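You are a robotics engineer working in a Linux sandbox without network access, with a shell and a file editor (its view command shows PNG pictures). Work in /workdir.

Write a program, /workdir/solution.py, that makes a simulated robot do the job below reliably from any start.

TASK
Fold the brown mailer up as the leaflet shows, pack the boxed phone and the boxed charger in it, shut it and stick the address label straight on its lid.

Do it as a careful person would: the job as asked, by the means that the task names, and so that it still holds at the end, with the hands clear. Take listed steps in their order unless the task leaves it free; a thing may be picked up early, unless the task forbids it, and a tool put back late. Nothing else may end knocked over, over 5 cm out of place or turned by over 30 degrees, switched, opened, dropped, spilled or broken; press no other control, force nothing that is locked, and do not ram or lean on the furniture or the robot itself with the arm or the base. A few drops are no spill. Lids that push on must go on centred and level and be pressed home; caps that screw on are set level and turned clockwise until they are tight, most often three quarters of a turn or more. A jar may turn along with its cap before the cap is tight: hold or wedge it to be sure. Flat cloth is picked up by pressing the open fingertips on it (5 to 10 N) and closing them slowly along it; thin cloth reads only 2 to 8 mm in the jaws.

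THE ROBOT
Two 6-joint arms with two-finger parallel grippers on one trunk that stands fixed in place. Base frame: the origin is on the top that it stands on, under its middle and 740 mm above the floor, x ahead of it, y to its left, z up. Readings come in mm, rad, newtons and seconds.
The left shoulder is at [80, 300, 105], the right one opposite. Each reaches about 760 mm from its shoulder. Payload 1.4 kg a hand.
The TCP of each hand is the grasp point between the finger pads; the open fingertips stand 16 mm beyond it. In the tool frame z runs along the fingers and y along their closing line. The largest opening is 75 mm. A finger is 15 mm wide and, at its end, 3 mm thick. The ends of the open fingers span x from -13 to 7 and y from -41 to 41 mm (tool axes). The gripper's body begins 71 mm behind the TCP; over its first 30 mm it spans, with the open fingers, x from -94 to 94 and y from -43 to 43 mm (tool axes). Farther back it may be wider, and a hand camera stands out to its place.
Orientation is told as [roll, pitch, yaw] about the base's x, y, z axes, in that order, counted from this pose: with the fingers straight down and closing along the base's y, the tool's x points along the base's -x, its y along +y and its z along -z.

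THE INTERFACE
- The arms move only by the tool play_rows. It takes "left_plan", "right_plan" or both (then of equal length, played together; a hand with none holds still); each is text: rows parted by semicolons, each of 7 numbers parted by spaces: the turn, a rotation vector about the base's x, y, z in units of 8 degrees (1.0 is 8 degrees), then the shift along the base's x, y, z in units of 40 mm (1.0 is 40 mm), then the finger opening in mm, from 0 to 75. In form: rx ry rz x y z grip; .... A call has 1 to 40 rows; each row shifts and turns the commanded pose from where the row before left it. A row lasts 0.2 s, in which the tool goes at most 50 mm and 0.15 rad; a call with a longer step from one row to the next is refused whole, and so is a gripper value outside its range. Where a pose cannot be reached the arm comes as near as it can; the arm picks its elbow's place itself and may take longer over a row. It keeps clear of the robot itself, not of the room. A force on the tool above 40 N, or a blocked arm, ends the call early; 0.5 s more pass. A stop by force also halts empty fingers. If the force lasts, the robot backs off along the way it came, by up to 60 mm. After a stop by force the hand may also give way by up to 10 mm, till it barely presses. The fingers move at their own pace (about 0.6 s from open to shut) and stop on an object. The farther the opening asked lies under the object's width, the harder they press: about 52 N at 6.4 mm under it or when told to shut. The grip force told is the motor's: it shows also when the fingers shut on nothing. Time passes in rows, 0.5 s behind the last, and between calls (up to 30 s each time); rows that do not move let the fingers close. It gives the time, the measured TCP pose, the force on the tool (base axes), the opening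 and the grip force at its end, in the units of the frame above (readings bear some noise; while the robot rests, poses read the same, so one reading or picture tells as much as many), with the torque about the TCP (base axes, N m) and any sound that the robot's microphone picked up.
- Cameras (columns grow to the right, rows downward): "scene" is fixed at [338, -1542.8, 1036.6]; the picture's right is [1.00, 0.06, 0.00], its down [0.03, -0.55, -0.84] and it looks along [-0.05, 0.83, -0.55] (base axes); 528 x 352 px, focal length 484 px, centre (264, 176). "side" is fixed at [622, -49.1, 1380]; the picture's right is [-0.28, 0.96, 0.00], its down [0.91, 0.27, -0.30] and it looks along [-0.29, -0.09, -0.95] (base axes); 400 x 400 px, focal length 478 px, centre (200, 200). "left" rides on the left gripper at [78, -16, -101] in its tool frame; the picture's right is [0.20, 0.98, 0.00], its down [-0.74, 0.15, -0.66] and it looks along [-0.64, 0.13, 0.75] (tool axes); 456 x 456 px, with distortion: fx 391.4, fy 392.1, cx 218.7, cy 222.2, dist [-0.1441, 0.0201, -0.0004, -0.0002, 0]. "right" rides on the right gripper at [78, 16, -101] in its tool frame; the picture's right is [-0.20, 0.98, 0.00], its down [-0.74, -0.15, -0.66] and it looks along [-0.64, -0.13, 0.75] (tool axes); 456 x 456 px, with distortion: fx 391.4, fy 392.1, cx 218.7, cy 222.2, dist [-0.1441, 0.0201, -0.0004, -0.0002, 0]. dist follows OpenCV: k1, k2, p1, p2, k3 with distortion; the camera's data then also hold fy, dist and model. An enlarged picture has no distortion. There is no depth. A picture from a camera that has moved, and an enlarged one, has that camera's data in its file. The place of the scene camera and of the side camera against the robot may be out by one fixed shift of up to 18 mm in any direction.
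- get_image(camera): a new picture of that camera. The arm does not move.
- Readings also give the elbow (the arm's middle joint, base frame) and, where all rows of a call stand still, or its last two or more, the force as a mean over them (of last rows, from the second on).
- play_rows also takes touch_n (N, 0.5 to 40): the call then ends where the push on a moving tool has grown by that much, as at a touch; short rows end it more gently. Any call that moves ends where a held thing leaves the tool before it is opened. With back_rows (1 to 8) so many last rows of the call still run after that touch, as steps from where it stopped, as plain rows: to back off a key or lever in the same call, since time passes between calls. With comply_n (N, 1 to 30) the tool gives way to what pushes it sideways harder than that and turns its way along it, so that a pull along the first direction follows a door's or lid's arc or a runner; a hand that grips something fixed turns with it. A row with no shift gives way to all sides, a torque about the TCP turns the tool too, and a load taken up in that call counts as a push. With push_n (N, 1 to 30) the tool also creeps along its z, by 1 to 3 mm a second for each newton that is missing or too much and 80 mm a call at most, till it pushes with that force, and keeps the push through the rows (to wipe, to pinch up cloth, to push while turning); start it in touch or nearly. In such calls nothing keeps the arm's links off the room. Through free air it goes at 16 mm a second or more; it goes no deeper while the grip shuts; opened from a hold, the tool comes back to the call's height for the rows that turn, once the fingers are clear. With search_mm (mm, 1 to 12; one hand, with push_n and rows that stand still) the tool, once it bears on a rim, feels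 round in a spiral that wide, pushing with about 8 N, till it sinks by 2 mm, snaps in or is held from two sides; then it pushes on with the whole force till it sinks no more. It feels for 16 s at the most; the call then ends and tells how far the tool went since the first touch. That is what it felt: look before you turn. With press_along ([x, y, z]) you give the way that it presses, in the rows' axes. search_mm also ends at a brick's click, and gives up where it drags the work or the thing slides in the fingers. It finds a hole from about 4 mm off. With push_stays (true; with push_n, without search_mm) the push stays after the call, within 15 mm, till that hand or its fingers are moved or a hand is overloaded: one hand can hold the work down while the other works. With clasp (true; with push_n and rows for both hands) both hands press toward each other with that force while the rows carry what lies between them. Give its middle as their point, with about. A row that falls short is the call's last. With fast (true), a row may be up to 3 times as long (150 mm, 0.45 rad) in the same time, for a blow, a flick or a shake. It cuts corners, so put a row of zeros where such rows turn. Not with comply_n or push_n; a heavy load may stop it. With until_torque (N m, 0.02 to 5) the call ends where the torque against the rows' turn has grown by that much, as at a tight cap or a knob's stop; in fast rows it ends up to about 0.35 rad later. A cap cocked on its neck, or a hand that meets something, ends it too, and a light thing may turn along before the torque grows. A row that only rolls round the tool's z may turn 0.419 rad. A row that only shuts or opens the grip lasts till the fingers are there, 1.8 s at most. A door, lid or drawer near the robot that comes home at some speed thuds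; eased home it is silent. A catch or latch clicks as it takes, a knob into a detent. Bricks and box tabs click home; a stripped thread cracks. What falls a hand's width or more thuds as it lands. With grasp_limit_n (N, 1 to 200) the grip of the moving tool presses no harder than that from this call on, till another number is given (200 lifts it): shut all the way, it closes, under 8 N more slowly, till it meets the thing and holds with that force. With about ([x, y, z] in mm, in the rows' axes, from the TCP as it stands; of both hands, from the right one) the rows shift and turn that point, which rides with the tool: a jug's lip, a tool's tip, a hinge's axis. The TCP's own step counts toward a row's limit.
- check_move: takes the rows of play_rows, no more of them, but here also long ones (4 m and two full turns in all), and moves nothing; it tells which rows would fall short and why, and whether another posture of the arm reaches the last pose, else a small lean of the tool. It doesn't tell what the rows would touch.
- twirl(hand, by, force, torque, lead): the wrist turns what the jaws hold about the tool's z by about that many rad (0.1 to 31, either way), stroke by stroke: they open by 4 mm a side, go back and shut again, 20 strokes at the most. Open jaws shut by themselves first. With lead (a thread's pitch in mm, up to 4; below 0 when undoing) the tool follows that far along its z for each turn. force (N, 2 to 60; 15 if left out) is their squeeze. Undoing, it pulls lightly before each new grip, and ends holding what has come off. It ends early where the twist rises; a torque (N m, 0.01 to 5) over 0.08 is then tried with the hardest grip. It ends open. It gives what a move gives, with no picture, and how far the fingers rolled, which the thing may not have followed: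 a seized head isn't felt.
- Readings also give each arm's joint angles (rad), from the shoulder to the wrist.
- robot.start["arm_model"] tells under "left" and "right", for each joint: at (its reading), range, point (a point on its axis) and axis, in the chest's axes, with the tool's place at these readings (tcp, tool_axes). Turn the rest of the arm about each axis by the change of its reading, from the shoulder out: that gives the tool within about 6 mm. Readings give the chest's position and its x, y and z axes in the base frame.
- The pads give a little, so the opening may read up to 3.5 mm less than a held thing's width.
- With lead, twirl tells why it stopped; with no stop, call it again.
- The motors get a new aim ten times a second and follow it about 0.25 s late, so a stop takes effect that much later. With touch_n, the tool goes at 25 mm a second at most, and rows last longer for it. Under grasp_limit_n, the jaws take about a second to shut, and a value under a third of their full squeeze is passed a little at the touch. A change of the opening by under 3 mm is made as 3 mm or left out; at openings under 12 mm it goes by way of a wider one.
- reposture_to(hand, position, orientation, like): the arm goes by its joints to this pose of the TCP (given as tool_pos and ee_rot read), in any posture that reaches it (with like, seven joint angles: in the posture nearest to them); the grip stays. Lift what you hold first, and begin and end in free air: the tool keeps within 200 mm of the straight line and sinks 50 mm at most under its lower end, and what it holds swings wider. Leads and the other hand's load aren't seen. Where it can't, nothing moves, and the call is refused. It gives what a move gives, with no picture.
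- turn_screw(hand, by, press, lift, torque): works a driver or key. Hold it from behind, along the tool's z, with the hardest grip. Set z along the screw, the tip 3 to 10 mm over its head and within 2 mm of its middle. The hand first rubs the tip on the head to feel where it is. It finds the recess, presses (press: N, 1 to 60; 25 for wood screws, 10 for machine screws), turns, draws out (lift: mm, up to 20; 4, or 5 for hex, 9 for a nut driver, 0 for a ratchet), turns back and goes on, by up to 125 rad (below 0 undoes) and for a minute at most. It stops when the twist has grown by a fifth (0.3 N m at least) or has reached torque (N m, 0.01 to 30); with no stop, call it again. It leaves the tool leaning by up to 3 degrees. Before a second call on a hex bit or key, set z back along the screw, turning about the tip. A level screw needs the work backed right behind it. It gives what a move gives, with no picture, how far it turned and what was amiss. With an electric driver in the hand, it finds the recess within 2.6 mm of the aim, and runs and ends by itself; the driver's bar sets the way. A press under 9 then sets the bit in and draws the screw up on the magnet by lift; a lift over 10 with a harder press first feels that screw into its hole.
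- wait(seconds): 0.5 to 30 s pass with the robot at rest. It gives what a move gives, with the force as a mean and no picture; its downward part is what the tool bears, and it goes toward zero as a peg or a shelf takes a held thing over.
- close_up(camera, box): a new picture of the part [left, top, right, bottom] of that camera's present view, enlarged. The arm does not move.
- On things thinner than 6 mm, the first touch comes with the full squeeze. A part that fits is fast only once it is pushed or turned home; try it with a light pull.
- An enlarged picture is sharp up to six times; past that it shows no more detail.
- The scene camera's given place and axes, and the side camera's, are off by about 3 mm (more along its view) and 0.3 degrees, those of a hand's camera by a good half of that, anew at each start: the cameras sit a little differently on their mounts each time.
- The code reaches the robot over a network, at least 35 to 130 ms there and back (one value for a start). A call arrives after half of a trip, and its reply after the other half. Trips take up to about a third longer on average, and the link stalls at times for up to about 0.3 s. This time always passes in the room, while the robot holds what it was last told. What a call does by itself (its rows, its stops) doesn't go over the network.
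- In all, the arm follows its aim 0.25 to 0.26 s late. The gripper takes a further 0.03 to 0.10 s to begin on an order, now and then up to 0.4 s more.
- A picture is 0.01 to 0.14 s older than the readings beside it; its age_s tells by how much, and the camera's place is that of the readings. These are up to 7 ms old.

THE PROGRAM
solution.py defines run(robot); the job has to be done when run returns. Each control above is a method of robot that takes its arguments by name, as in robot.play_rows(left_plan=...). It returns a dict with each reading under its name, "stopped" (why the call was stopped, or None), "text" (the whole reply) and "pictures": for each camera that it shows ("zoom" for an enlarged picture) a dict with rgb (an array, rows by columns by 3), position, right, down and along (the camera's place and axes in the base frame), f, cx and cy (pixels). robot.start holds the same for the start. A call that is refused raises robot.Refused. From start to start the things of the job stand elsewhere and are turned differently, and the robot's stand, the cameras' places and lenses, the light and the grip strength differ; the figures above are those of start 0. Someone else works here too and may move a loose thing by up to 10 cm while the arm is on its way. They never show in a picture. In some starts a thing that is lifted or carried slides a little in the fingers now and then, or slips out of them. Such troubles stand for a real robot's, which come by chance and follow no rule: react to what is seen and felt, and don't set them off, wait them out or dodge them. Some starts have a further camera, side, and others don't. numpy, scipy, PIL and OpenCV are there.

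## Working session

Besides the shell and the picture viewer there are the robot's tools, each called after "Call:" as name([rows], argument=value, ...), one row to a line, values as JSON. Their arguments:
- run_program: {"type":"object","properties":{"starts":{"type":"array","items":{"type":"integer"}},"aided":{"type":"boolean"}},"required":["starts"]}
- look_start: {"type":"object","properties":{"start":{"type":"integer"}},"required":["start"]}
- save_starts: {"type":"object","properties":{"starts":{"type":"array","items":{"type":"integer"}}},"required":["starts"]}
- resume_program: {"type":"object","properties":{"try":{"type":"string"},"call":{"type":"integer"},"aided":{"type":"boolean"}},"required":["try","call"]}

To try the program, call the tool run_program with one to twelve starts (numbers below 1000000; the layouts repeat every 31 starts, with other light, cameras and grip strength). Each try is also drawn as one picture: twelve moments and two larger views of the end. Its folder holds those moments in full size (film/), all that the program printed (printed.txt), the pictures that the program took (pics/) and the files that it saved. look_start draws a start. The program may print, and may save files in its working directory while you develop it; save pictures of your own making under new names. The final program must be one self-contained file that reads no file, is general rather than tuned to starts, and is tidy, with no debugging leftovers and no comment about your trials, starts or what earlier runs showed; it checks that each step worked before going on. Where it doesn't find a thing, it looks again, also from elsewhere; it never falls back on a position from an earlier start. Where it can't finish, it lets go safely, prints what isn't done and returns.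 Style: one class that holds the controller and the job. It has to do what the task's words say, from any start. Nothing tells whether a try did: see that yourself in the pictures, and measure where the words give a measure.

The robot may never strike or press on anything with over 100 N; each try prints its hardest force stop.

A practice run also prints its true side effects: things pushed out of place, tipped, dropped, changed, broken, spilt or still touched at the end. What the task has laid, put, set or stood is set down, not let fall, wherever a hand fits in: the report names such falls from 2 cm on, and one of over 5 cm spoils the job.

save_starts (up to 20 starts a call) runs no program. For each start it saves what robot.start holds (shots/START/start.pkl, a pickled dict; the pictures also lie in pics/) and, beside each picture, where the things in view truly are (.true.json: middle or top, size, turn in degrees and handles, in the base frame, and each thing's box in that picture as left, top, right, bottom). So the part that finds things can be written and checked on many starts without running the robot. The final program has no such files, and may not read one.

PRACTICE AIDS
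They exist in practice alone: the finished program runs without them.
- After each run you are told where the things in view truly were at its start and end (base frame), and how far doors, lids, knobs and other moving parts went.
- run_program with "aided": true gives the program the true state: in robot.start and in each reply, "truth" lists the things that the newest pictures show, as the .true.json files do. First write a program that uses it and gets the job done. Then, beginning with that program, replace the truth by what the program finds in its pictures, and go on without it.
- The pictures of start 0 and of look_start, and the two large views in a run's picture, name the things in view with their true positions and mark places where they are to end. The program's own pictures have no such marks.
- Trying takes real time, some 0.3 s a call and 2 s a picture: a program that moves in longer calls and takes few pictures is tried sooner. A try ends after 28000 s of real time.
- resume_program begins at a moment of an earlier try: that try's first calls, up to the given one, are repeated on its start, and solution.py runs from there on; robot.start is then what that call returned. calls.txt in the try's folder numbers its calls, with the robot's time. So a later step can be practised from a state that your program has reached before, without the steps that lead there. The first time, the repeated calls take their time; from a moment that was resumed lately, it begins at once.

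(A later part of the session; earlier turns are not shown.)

```bash
cd /workdir; ls; wc -l src/*.py; cat lg.sh; cat stp.sh; ls runs | tail -15
```

```text
__pycache__
dev
lg.sh
mk.sh
old
pics
runs
sh.sh
shots
show.sh
sim.sh
solution.py
src
start0
stp.sh
tools
view
vt.sh
   351 src/a_head.py
   219 src/b_arm.py
   124 src/c_plan.py
   197 src/d_see.py
   179 src/e_find.py
   142 src/e_look.py
   287 src/f_place.py
   197 src/g_fold.py
   252 src/h_job.py
   146 src/z_dev.py
  2094 total
#!/bin/bash
# lg.sh run-prefix [grep pattern]
for d in /workdir/runs/$1*; do echo "--- $(basename $d)"; cut -c1-${W:-170} $d/log.txt | sed 's/\. / /g; s/\.\]/]/g; s/  */ /g; s/\[ /[/g' | grep -E "${2:-.}"; done
#!/bin/bash
# stp.sh RUN_start step... : the log of these steps
d=$1; shift; for k in "$@"; do awk -v k="$k" '/^== /{p=($2==k)} p' /workdir/runs/$d/log.txt | cut -c1-${W:-150} | sed 's/\. / /g; s/\.\]/]/g; s/  */ /g; s/\[ /[/g' | grep -v "^EXC\|^end"; done
103_start162
104_start162
105_start162
106_start195
106_start197
106_start199
106_start200
106_start201
106_start202
106_start203
106_start204
106_start205
106_start206
106_start208
106_start209
```

```bash
cd /workdir; cat src/a_head.py src/b_arm.py
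```

```text
"""Folds a roll-end mailer, packs a phone and a charger in it, shuts it and labels it.

Lengths are in mm and angles in degrees; joint angles alone are in radians. Poses are 4 x 4 matrices, and most
functions also take arrays of them. The mailer's frame has its origin under the middle of its floor, X toward the
front wall and Z up. A side of the mailer is named by the sign of its Y.
"""
import re
from contextlib import suppress
from functools import partial
from itertools import groupby, product
from types import SimpleNamespace as Record

import cv2
import numpy as np
from scipy.optimize import least_squares
from scipy.sparse import csr_matrix
from scipy.sparse.csgraph import dijkstra
from scipy.spatial import cKDTree
from scipy.spatial.distance import cdist
from scipy.spatial.transform import Rotation

HANDS = ('left', 'right')
OTHER = {'left': 'right', 'right': 'left'}
OUTWARD = {'left': 1, 'right': -1}
SIDES = (1, -1)
JOINTS = [0, 1, 3, 4, 5, 6]
TOOL_DOWN = np.diag([-1.0, 1.0, -1.0])
WORLD = np.eye(4)
TIP = np.array([-3.0, 0.0, 16.0])
SAG_PER_NM = np.array([0.0, 0.1, 0.13, 0.42, 0.55, 0.0])
BASE_LEAN = np.array([0.0, -0.85, 0.0, 4.2, 0.0, 2.4])
# How far the joints' zeros, and the turn and place of an arm's base or of a camera, may be from what the robot tells.
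DOUBTS = {'joints': (0.3, 0.4, 0.6, 2.3, 1.2, 2.3), 'base': (0.1, 0.1, 0.01, 1.2, 1.2, 1.2),
          'hand camera': (0.2, 0.2, 0.2, 1.7, 1.7, 1.7), 'fixed camera': (0.3, 0.3, 0.3, 12, 12, 12)}
GIVE_PER_N = 0.3
# Costs of a way to do a step: one that is taken without a search for a better place, and one that is never taken.
GOOD, HOPELESS = 7.0, 40.0

# The hand as balls (x, y, z, radius) in the tool's frame: one shut finger, from its tip back, and the rest.
FINGER = np.array([(1, 2, 12, 4), (-2, 3, -2, 7), (0, 6, -18, 8), (-24, 5, -18, 6), (-2, 10, -36, 10),
                   (-24, 10, -36, 10), (-44, 8, -36, 8), (-6, 14, -58, 13), (-32, 14, -58, 13), (-58, 14, -60, 13),
                   (-84, 14, -64, 12)], float)
PALM = np.array([(x, y, -83, 13) for x in (-5, -31, -57, -83) for y in (-31, 31)]
                + [(-44, 0, z, 30) for z in (-100, -125, -150, -175)]
                + [(-82, 0, -105, 17), (-5, 0, -88, 15)] + [(x, 0, -119, 10) for x in (12, 32, 52)], float)
HAND_CAMERA = (83.0, 16.0, -112.0, 18.0)

SIZES = {'phone': (135.0, 56.0, 18.0), 'charger': (80.0, 46.0, 20.0), 'feeder': (118.0, 120.0, 75.0),
         'label': (90.0, 60.0, 75.0), 'stuck label': (90.0, 60.0, 66.0)}
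LABEL_ON_FEEDER, LABEL_ASIDE = 38.0, 20.0
PEEL = [(5, 0, 12), (5, 0, 27), (15, 0, 47), (35, 0, 70)]

CARD = 3.0
# Each panel: parent, a point of its crease, the axis that folds it inward, and its outline in the flat blank.
PANELS = {
    'floor': (None, None, None, [(66.4, 108.2), (-66.4, 108.2), (-66.4, -108.2), (66.4, -108.2)]),
    'front': ('floor', (66.4, 0), (0, -1), [(66.4, -105), (129.3, -105), (129.3, -11), (119, -4), (119, 4),
                                            (129.3, 11), (129.3, 105), (66.4, 105)]),
    'back': ('floor', (-66.4, 0), (0, 1), [(-66.4, 105), (-129.3, 105), (-129.3, -105), (-66.4, -105)]),
    'lid': ('back', (-129.3, 0), (0, 1), [(-129.3, 97), (-259, 97), (-259, -97), (-129.3, -97)]),
    'flap': ('lid', (-259, 0), (0, 1), [(-259, 92.5), (-296, 92.5), (-310, 86), (-315.7, 72),
                                        (-315.7, -72), (-310, -86), (-296, -92.5), (-259, -92.5)]),
}
EAR = [(69.3, 104.8), (127, 104.8), (125, 141.7), (111.3, 167), (69.3, 167)]
INNER_END = [(60.7, 238.5), (47, 238.5), (46, 241.5), (24, 241.5), (23, 238.5)]
for sign in SIDES:
    PANELS.update({(part, sign): (parent, (0, sign * crease), (sign, 0), [(x, sign * y) for x, y in outline][::sign])
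                   for part, parent, crease, outline in (
        ('front ear', 'front', 104.8, EAR),
        ('back ear', 'back', 104.8, [(-x, y) for x, y in EAR[::-1]]),
        ('wing', 'lid', 96.4, [(-132.4, 96.4), (-134, 105), (-138, 114.6), (-146, 124), (-157, 133),
                               (-186, 150.7), (-233, 150.7), (-252, 96.4)]),
        ('outer', 'floor', 108.2, [(67.9, 108.2), (67.9, 171.2), (-67.9, 171.2), (-67.9, 108.2)]),
        ('rim', ('outer', sign), 171.2, [(63.6, 171.2), (63.6, 178), (-63.6, 178), (-63.6, 171.2)]),
        ('inner', ('rim', sign), 178.0, [(63.6, 178), *INNER_END, *[(-x, y) for x, y in INNER_END[::-1]],
                                         (-63.6, 178)]))})
HINGES = list(PANELS)[1:]
RANGES = {'front': (0, 140), 'back': (0, 120), 'lid': (-60, 92), 'flap': (-60, 125), 'front ear': (-80, 140),
          'back ear': (-80, 140), 'wing': (-15, 140), 'outer': (0, 90), 'rim': (0, 99), 'inner': (0, 110)}
LEAST, MOST = np.transpose([(-np.inf, np.inf)] * 3 + [RANGES.get(name) or RANGES[name[0]] for name in HINGES])
WALLS = {1: 'front', -1: 'back'}
LID = ['lid', 'flap', ('wing', 1), ('wing', -1)]
FRONT = ['front', ('front ear', 1), ('front ear', -1)]
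BACK = ['back', ('back ear', 1), ('back ear', -1), *LID]

# Steps of colour across an edge, as weights of the logarithms of red, green and blue that make them about one.
BRIGHT = np.full(3, 1 / 3)
BROWN = np.array([1.5, -1.0, -0.5]) / 0.2
TEAL = np.array([-1.0, 1.0, 0.0]) / 0.3
BLUE = np.array([-1.0, 0.0, 1.0]) / 0.6
CREAM = BRIGHT / 0.6 + np.array([0.5, 0.5, -1.0]) / 0.25
# The top of each thing: lines with its inside to their left, and the step of colour across them.
LOOKS = {
    'phone': [([(-42, -28), (67.5, -28), (67.5, 28), (-42, 28)], BRIGHT / 0.4),
              ([(-42, 28), (-67.5, 28), (-67.5, -28), (-42, -28), (-42, 28)], TEAL)],
    'charger': [([(40, -23), (40, 23), (-40, 23), (-40, -23), (40, -23)], BLUE)],
    'label': [([(15, 30), (-45, 30), (-45, -30), (15, -30)], BRIGHT / 0.9),
              ([(25, -30), (45, -30), (45, 30), (25, 30)], BRIGHT / 0.45),
              ([(0, 60), (-97, 60), (-97, -60), (0, -60)], -BRIGHT / 0.6)],
    'stuck label': [([(45, -30), (45, 30), (-45, 30), (-45, -30), (45, -30)], -BROWN)]}


def vec(*values):
    return np.stack(np.broadcast_arrays(*values), -1).astype(float)


def norm(vector):
    return np.linalg.norm(vector, axis=-1)


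def unit(vector):
    return np.asarray(vector, float) / np.maximum(norm(vector), 1e-9)[..., None]


def sin(degrees):
    return np.sin(np.radians(degrees))


def cos(degrees):
    return np.cos(np.radians(degrees))


def wrap(degrees, period=360.0):
    return (degrees + period / 2) % period - period / 2


def bearing(vector):
    return np.degrees(np.arctan2(vector[..., 1], vector[..., 0]))


def short_of(values, least):
    return np.maximum(0, least - values)


def grid(*axes):
    """Every combination of the axes' values, one to a row."""
    return vec(*np.meshgrid(*axes, indexing='ij')).reshape(-1, len(axes))


def rotation(vector):
    """The rotation matrix of a rotation vector."""
    vector = np.radians(vector)
    return Rotation.from_rotvec(vector.reshape(-1, 3)).as_matrix().reshape(*vector.shape, 3)


def rotation_vector(matrix):
    axes = matrix[..., :3, :3]
    return np.degrees(Rotation.from_matrix(axes.reshape(-1, 3, 3)).as_rotvec()).reshape(axes.shape[:-1])


def pose(axes, place=(0, 0, 0)):
    matrix = np.zeros(np.broadcast_shapes(np.shape(axes)[:-2], np.shape(place)[:-1]) + (4, 4))
    matrix[..., :3, :3], matrix[..., :3, 3], matrix[..., 3, 3] = axes, place, 1
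    return matrix


def shift(offset):
    return pose(WORLD[:3, :3], offset)


def raised(matrix, height):
    return shift(vec(0, 0, height)) @ matrix


def rotate(matrix, vector):
    return (matrix[..., :3, :3] @ np.asarray(vector, float)[..., None])[..., 0]


def turn(vector, centre):
    """The motion that turns by a rotation vector about a point."""
    axes = rotation(vector)
    return pose(axes, centre - rotate(axes, centre))


def flat_pose(x, y, yaw):
    return pose(rotation(vec(0, 0, yaw)), vec(x, y, 0))


def yaw_of(matrix):
    return bearing(matrix[..., :2, 0])


def inverse(matrix):
    axes = np.swapaxes(matrix[..., :3, :3], -1, -2)
    return pose(axes, -rotate(axes, matrix[..., :3, 3]))


def apply(matrix, points):
    """Where each pose takes a point, or each of a row of points."""
    place = matrix[..., :3, 3] if np.ndim(points) == 1 else matrix[..., None, :3, 3]
    return np.asarray(points, float) @ np.swapaxes(matrix[..., :3, :3], -1, -2) + place


def between(first, last, part):
    part = np.asarray(part, float)[..., None]
    axes = rotation(part * rotation_vector(last @ inverse(first))) @ first[:3, :3]
    return pose(axes, first[:3, 3] + part * (last - first)[:3, 3])


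def tool_axes(camera, lean=0.0, roll=0.0):
    """Axes of a tool whose camera is at the given bearing.

    With lean the fingers point away from the camera's side, with roll they swing along their closing line.
    """
    return rotation(vec(0, 0, camera + 180)) @ rotation(vec(0, -lean, 0)) @ rotation(vec(roll, 0, 0)) @ TOOL_DOWN


def tip_pose(axes, place, point=TIP):
    """The pose of the TCP that puts a point of the tool at a place."""
    return pose(axes, place - rotate(axes, point))


def pitched_axes(side, lean, pitch):
    """Axes of a tool that closes along X with its camera to one side of the mailer, pitched to point toward -X."""
    return rotation(vec(0, pitch, 0)) @ tool_axes(90 * side, lean)


def rolled_axes(lean, roll):
    """Axes of a tool that closes along Y with its camera to the mailer's front, rolled to point toward -Y."""
    return rotation(vec(-roll, 0, 0)) @ tool_axes(0, lean)


def axes_along(fingers, camera):
    return np.array([camera, np.cross(fingers, camera), fingers]).T


def wall_point(end, angle, radius, y, behind=0.0):
    """A point of the front or the back wall folded by an angle, or so far behind its outer face."""
    return vec(end * (66.4 + radius * cos(angle) + behind * sin(angle)), y,
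               CARD / 2 + radius * sin(angle) - behind * cos(angle))


def lid_point(rise, short, above):
    """A point over the lid, so far short of its end, when it rises at an angle from the upright back wall."""
    return vec(-66.4, 0, 64.5) + rotate(rotation(vec(0, -rise, 0)), (129.7 - short, 0, above))


def flap_point(rise, curl, radius, above=CARD / 2, short=0.0):
    """A point over the flap, when that is folded by `curl` on the rising lid."""
    return lid_point(rise, short, 0) + rotate(rotation(vec(0, curl - rise, 0)), (radius, 0, above))


def backed(matrix, distance):
    return matrix @ shift((0, 0, -distance))


def panel_poses(folds):
    """The motions that take the panels from the flat blank to their folded places."""
    creases, axes = (np.array([(*PANELS[name][k], z) for name in HINGES]) for k, z in ((1, CARD / 2), (2, 0)))
    turns = np.moveaxis(turn(axes * vec(*[folds.get(name, 0.0) for name in HINGES])[..., None], creases), -3, 0)
    poses = {'floor': np.broadcast_to(WORLD, turns[0].shape)}
    for name, fold in zip(HINGES, turns):
        poses[name] = poses[PANELS[name][0]] @ fold
    return poses


def unpack(state):
    """The pose and the folds that a row of numbers stands for."""
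    return flat_pose(*state.T[:3]), dict(zip(HINGES, state.T[3:]))


def block(frame, low, high):
    """An obstacle: the pose of a cuboid's middle, with its half sizes for a last row."""
    matrix = frame @ shift(np.add(low, high) / 2)
    matrix[..., 3, :3] = np.subtract(high, low) / 2
    return matrix


def gaps(balls, blocks):
    """The distance from each ball to the nearest block, below zero within it."""
    beyond = abs((balls[..., None, :, :3] - blocks[..., None, :3, 3]) @ blocks[..., :3, :3]) - blocks[..., 3:, :3]
    x, y, z = np.moveaxis(beyond, -1, 0)
    outside = np.sqrt(np.maximum(x, 0) ** 2 + np.maximum(y, 0) ** 2 + np.maximum(z, 0) ** 2)
    return (outside + np.minimum(np.maximum(np.maximum(x, y), z), 0)).min(-2) - balls[..., 3]


def apart(balls, others):
    """How far two sets of balls are from each other; the robot wants more room between the thick parts."""
    first, second = balls[..., :3], others[:, :3]
    squares = (first ** 2).sum(-1)[..., None] + (second ** 2).sum(-1) - 2 * first @ second.T
    radii = balls[..., 3:] + others[:, 3] + 8 + 10 * ((balls[..., 3:] > 15) & (others[:, 3] > 15))
    return (np.sqrt(np.maximum(squares, 0)) - radii).min((-1, -2))


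def stop(place, axes, give=(0, 0, 0), folds=None, opening=0.0, point=TIP, firm=0.0, then=None):
    """Where a point of the tool is to be in the mailer's frame, while the mailer has these folds.

    `give` holds the turns about the tool's own axes that count as little. A `firm` stop is made slowly, with the
    command up to that far ahead of the loaded tool. `then` is called with the task once the tool is there.
    """
    return Record(place=np.array(place, float), axes=axes, give=np.array(give, float), folds=folds or {},
                  opening=opening, point=np.array(point, float), firm=firm, then=then)


def astride(first, second, axes, **more):
    """A stop with a fingertip at each of two points, to which the tool tilts from its given axes."""
    span = second - first
    tilt = np.cross(unit(span * (1, 1, 0)), (0, 0, 1)) * bearing(vec(norm(span[:2]), span[2]))
    return stop((first + second) / 2, rotation(tilt) @ axes, (0, 12, 0), opening=min(75, norm(span)), **more)


def brace(spot, play=(20, 40), axes=None, force=21, skip=(), start=0):
    """How the other hand holds the mailer from a given stop on: within `play` of a spot, with one of some axes."""
    if axes is None:
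        axes = tool_axes(*grid(range(0, 360, 30), (0, 12, 24, 36), (-14, 0, 14)).T)
    return Record(spot=vec(*spot), play=vec(*play, 0), axes=axes, force=force, skip=skip, start=start)


def way(stops, skip=(), hold=None, cost=0.0, result=None, hands=HANDS, fetch=None, until=None):
    """One way to do a step: a hand's stops, the panels that it may touch, and the folds that it should leave.

    The stops from `until` on are only planned: they must stay possible, but wait for a new look.
    """
    return Record(stops=stops, skip=skip, hold=hold, cost=cost, result=result or {}, hands=hands, fetch=fetch,
                  until=until)


def eye_of(picture):
    return pose(np.array([picture['right'], picture['down'], picture['along']]).T, picture['position'])


def require(condition, failure):
    if not condition:
        raise RuntimeError(failure)


def six_numbers(matrix):
    return np.r_[rotation_vector(matrix), matrix[:3, 3]]


def from_six(numbers):
    return pose(rotation(numbers[:3]), numbers[3:])


def along_lines(corners, spacing):
    """Evenly spaced points on a chain of lines, and the lines' directions there."""
    corners = vec(*np.transpose(corners), 0)
    pairs = [(a + (b - a) * (k + 0.5) / count, unit(b - a)) for a, b in zip(corners, corners[1:])
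             for count in [int(round(norm(b - a) / spacing))] for k in range(count)]
    return np.swapaxes(pairs, 0, 1)


def hidden(eye, rays, balls):
    """Whether each ray from an eye meets a ball."""
    distance = norm(balls[..., :3] - eye)
    width = np.where(distance > 1.5 * balls[..., 3], (balls[..., 3] + 5) / distance, 0)
    return (unit(balls[..., :3] - eye) @ unit(rays).T > np.sqrt(short_of(width ** 2, 1))[..., None]).any(-2)


# This hold stands in the rising lid's way, which bends the lid back and leaves the mailer open to the hands.
LID_BRACE = brace((33, 0, 7), (5, 30), pitched_axes(*grid(SIDES, (0, 12), [14]).T), skip=BACK)


class MailerJob:
    """The controller of both arms, what they see, and the job."""

    def __init__(self, robot):
        self.robot = robot
        self.failures = (RuntimeError, ValueError, LookupError, cv2.error, robot.Refused)
        self.reading = robot.start
        self.arms = {hand: self.arm_geometry(robot.start['arm_model'][hand]) for hand in HANDS}
        self.cameras = dict(robot.start['pictures'])
        self.fixed_cameras = [camera for camera in ('side', 'scene') if camera in self.cameras]
        self.errors = {part: np.zeros(6) for part in (*product(HANDS, ('joints', 'base', 'hand camera')),
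                                                      *product(self.fixed_cameras, ['fixed camera']))}
        self.grip = {hand: np.clip(self.opening(hand), 0, 75) for hand in HANDS}
        self.aim, self.sent, self.heard = {}, {}, ''
        self.anchor(*HANDS)
        self.hand_camera = {hand: inverse(self.read_pose(hand)) @ eye_of(self.cameras[hand]) for hand in HANDS}
        self.sheet = self.flat_sheet()
        self.box, self.edge, self.wall = None, np.inf, self.arms['left'].foot[1] + 120
        self.folds = dict.fromkeys(HINGES, 0.0)
        self.last_seen, self.fast, self.tones, self.backdrop = None, set(), {}, []
        self.things, self.held, self.label_place, self.finished = {}, None, None, set()
        self.random = np.random.default_rng(0)

    # ---------------------------------------------------------------- kinematics

    def arm_geometry(self, model):
        """The arm's axes and links in the posture nearest to the model's that points the tool straight down."""
        chest = np.array(self.reading['chest position'])
        arm = Record(at=np.array(model['at'])[JOINTS], range=np.array(model['range'])[JOINTS].T,
                     point=np.array(model['point'])[JOINTS] + chest, axis=unit(np.array(model['axis'])[JOINTS]))
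        home = vec(0, *arm.at[1:3], np.pi - arm.at[1:3].sum(), np.pi / 2, 0)
        links = self.links(arm, home)
        arm.rest = arm.at
        arm.at, arm.axis, arm.point = home, rotate(links, arm.axis), rotate(links, arm.point) + links[:, :3, 3]
        arm.tool = links[5] @ pose(rotation(rotation_vector(np.array(model['tool_axes']).T)), model['tcp'] + chest)
        arm.foot, wrist = arm.point[0] * [1, 1, 0], vec(*arm.point[5, :2], arm.point[4, 2])
        arm.plane = [complex(x - arm.foot[0], z) for x, _, z in (*arm.point[1:4], wrist)]
        arm.wrist = apply(inverse(arm.tool), wrist)
        arm.sense = np.sign([arm.axis[0, 2], 1, 1, 1, arm.axis[4, 0], arm.axis[5, 2]])
        return arm

    @staticmethod
    def links(arm, joints):
        links = turn(arm.axis * np.degrees(joints - arm.at)[..., None], arm.point)
        for j in range(1, 6):
            links[..., j, :, :] = links[..., j - 1, :, :] @ links[..., j, :, :]
        return links

    def forward(self, hand, joints):
        return self.links(self.arms[hand], joints)[..., 5, :, :] @ self.arms[hand].tool

    def solve(self, hand, target):
        """The joint angles of a pose, and by how many degrees they stay within their ranges."""
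        arm = self.arms[hand]
        wrist = apply(target, arm.wrist) - arm.foot
        heading = np.arctan2(wrist[..., 1], wrist[..., 0])
        axes = target[..., :3, :3] * np.diag(TOOL_DOWN)
        level = (axes[..., 0, :] + 1j * axes[..., 1, :]) * np.exp(-1j * heading)[..., None]
        pitch = np.arctan2(level[..., 2].real, axes[..., 2, 2])
        swing = -np.arcsin(np.clip(level[..., 2].imag, -1, 1))
        spin = np.arctan2(level[..., 0].imag, level[..., 1].imag)
        shoulder, elbow, knuckle, centre = arm.plane
        upper, fore = elbow - shoulder, knuckle - elbow
        span = norm(wrist[..., :2]) + 1j * wrist[..., 2] + (knuckle - centre) * np.exp(-1j * pitch) - shoulder
        cosine = (abs(span) ** 2 - abs(upper) ** 2 - abs(fore) ** 2) / (2 * abs(upper) * abs(fore))
        bend = np.angle(fore / upper) + np.arccos(np.clip(cosine, -1, 1))
        lift = -np.angle(span / (upper + fore * np.exp(-1j * bend)))
        joints = arm.at + arm.sense * vec(heading, lift, bend, pitch - lift - bend, swing, spin)
        low, high = self.limits(hand)
        room = np.degrees(np.minimum(joints - low, high - joints).min(-1))
        return joints, np.min([room, 100 * (0.95 - cosine), self.unfolded(joints)], 0)

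    def limits(self, hand):
        return self.arms[hand].range + np.radians(self.errors[hand, 'joints'])

    @staticmethod
    def unfolded(joints):
        """By how many degrees the elbow may bend further before the hand meets its own arm."""
        return 169 - np.degrees(joints[..., 2] + joints[..., 3] / 2)

    def sag(self, hand, joints):
        """How far the arm's own weight bends each joint beyond its reading."""
        arm = self.arms[hand]
        links, point = self.links(arm, joints), arm.point
        middles = np.array([point[0], (point[1] + point[2]) / 2, (point[2] + point[3]) / 2 + [40, 0, 0], point[4],
                            point[5] + [0, 0, 20], point[5] + [-5, 0, -50]])
        borne = np.triu(np.ones((6, 6))) * vec(0, 1.3, 0.9, 0.45, 0.35, 0.7) * 9.81e-3
        lever = (borne @ (rotate(links, middles) + links[..., :3, 3])
                 - borne.sum(1)[:, None] * (rotate(links, point) + links[..., :3, 3]))
        return SAG_PER_NM * np.cross(lever, rotate(links, arm.axis))[..., 2]

    def correction(self, hand, joints):
        """The motion from where the TCP reads at these joint angles to where it truly is.

        The joints' offsets turn the tool in its resting posture, but don't shift it there.
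        """
        arm, offsets = self.arms[hand], np.radians(self.errors[hand, 'joints'])
        bent, base = joints + offsets + np.radians(self.sag(hand, joints)), BASE_LEAN + self.errors[hand, 'base']
        true, read, true_rest, read_rest = self.forward(hand, np.array([bent, joints, arm.rest + offsets, arm.rest]))
        return shift(base[3:] - (true_rest - read_rest)[:3, 3]) @ turn(base[:3], arm.foot) @ true @ inverse(read)

    # ---------------------------------------------------------------- readings

    def joints(self, hand):
        return np.array(self.reading[hand + '_joint angles'])[JOINTS]

    def read_pose(self, hand):
        axes = Rotation.from_euler('xyz', self.reading[hand + '_ee_rot']).as_matrix()
        return pose(axes @ TOOL_DOWN, self.reading[hand + '_tool_pos'])

    def tool(self, hand):
        return self.correction(hand, self.joints(hand)) @ self.read_pose(hand)

    def tip(self, hand):
        return apply(self.tool(hand), TIP)

    def lag(self, hand):
        return apply(self.aim[hand], TIP) - self.tip(hand)

    def force(self, hand):
        return np.array(self.reading.get(hand + '_mean force', self.reading[hand + '_wrist_force']))

    def opening(self, hand):
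        return self.reading[hand + '_gripper_width']

    def take(self, reply):
        self.reading = reply
        self.heard += ' '.join(re.findall('heard:.*', reply['text']))
        if self.held and self.held.name != 'label' and not self.grasps(self.held.hand, self.held.name):
            name, self.held = self.held.name, None
            raise RuntimeError(f'the {name} slipped from the fingers')

    def grasps(self, hand, name):
        return -4.7 < self.opening(hand) - SIZES[name][1] < 4

    def free_hands(self):
        return [hand for hand in HANDS if not self.held or hand != self.held.hand]

    def wait(self, seconds):
        self.take(self.robot.wait(seconds=seconds))

    # ---------------------------------------------------------------- motion

    def anchor(self, *hands):
        """Count the next rows from where the hands have got to."""
        for hand in hands:
            self.aim[hand], self.sent[hand] = self.tool(hand), self.read_pose(hand)

    def command(self, hand, target):
        """The pose to ask for so that the TCP truly gets to the target."""
        asked = target
        for _ in range(2):
            asked = inverse(self.correction(hand, self.solve(hand, asked)[0])) @ target
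        return asked

    def row(self, hand, target, opening):
        last = self.sent[hand]
        if not np.allclose(target, self.aim[hand], atol=1e-6):
            self.sent[hand] = self.command(hand, target)
        self.aim[hand], self.grip[hand] = target, opening
        numbers = [*rotation_vector(self.sent[hand] @ inverse(last)) / 8, *(self.sent[hand] - last)[:3, 3] / 40]
        return ' '.join(f'{number:.5f}' for number in numbers) + f' {opening:.1f}'

    def move(self, hand, *path, grip=None, step=10.0, rest=0, both=False, **options):
        """Take a hand through poses in rows of `step` mm, and return whether it got to the end.

        `grip` is an opening to take at once, or a list of openings to reach along with the poses. With `both`, the
        other hand goes along as if the two were one body.
        """
        path, other = path or [self.aim[hand]], inverse(self.aim[hand]) @ self.aim[OTHER[hand]]
        grips = np.broadcast_to(self.grip[hand] if grip is None else grip, len(path))
        rows = [(self.aim[hand], self.grip[hand] if np.ndim(grip) else grips[0])]
        for target, opening in zip(path, grips):
            last, was = rows[-1]
            distance, angle = norm((target - last)[:3, 3]), norm(rotation_vector(target @ inverse(last)))
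            parts = np.linspace(0, 1, int(max(distance / step, angle / min(7, step))) + 2)[1:]
            rows += zip(between(last, target, parts), was + parts * (opening - was))
        rows = rows[1:] + rows[-1:] * rest
        for first in range(0, len(rows), 40):
            plans = {hand + '_plan': ';'.join(self.row(hand, *row) for row in rows[first:first + 40])}
            if both:
                plans[OTHER[hand] + '_plan'] = ';'.join(self.row(OTHER[hand], target @ other, opening)
                                                        for target, opening in rows[first:first + 40])
            self.take(self.robot.play_rows(**plans, **options))
            if self.reading['stopped'] or 'out of reach' in self.reading['text']:
                self.anchor(hand)
                slipped = re.search(r'row (\d+).*left the tool', self.reading['text'])
                if not slipped:
                    return False
                poses, openings = zip(*rows[first + int(slipped[1]):] or rows[-1:])
                return self.move(hand, *poses, grip=openings, step=1.2 * step, **options)
        return True

    def nudge(self, hand, offset, **options):
        return self.move(hand, shift(offset) @ self.aim[hand], **options)

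    def strain(self, hand, goal, most, grip=None, within=2.5):
        """Lead the command ahead of a loaded tool, by `most` mm at the most, until its tip is at the goal."""
        for share in (0.75, 1, 1):
            lead = share * self.lag(hand)
            if not self.move(hand, shift(lead * most / max(most, norm(lead))) @ goal, grip=grip, step=4):
                return False
            if norm(apply(goal, TIP) - self.tip(hand)) < within:
                break
        return True

    def press(self, hand, force, rows=9):
        """Bear on what lies just below the fingers, and keep bearing on it."""
        return self.move(hand, rest=rows, push_n=force, press_along=[0, 0, -1], push_stays=True)

    def rise(self, hand, height):
        self.anchor(hand)
        return self.nudge(hand, vec(0, 0, height), step=12)

    def withdraw(self, hand, distance):
        self.anchor(hand)
        return self.move(hand, backed(self.aim[hand], distance), step=12)
```

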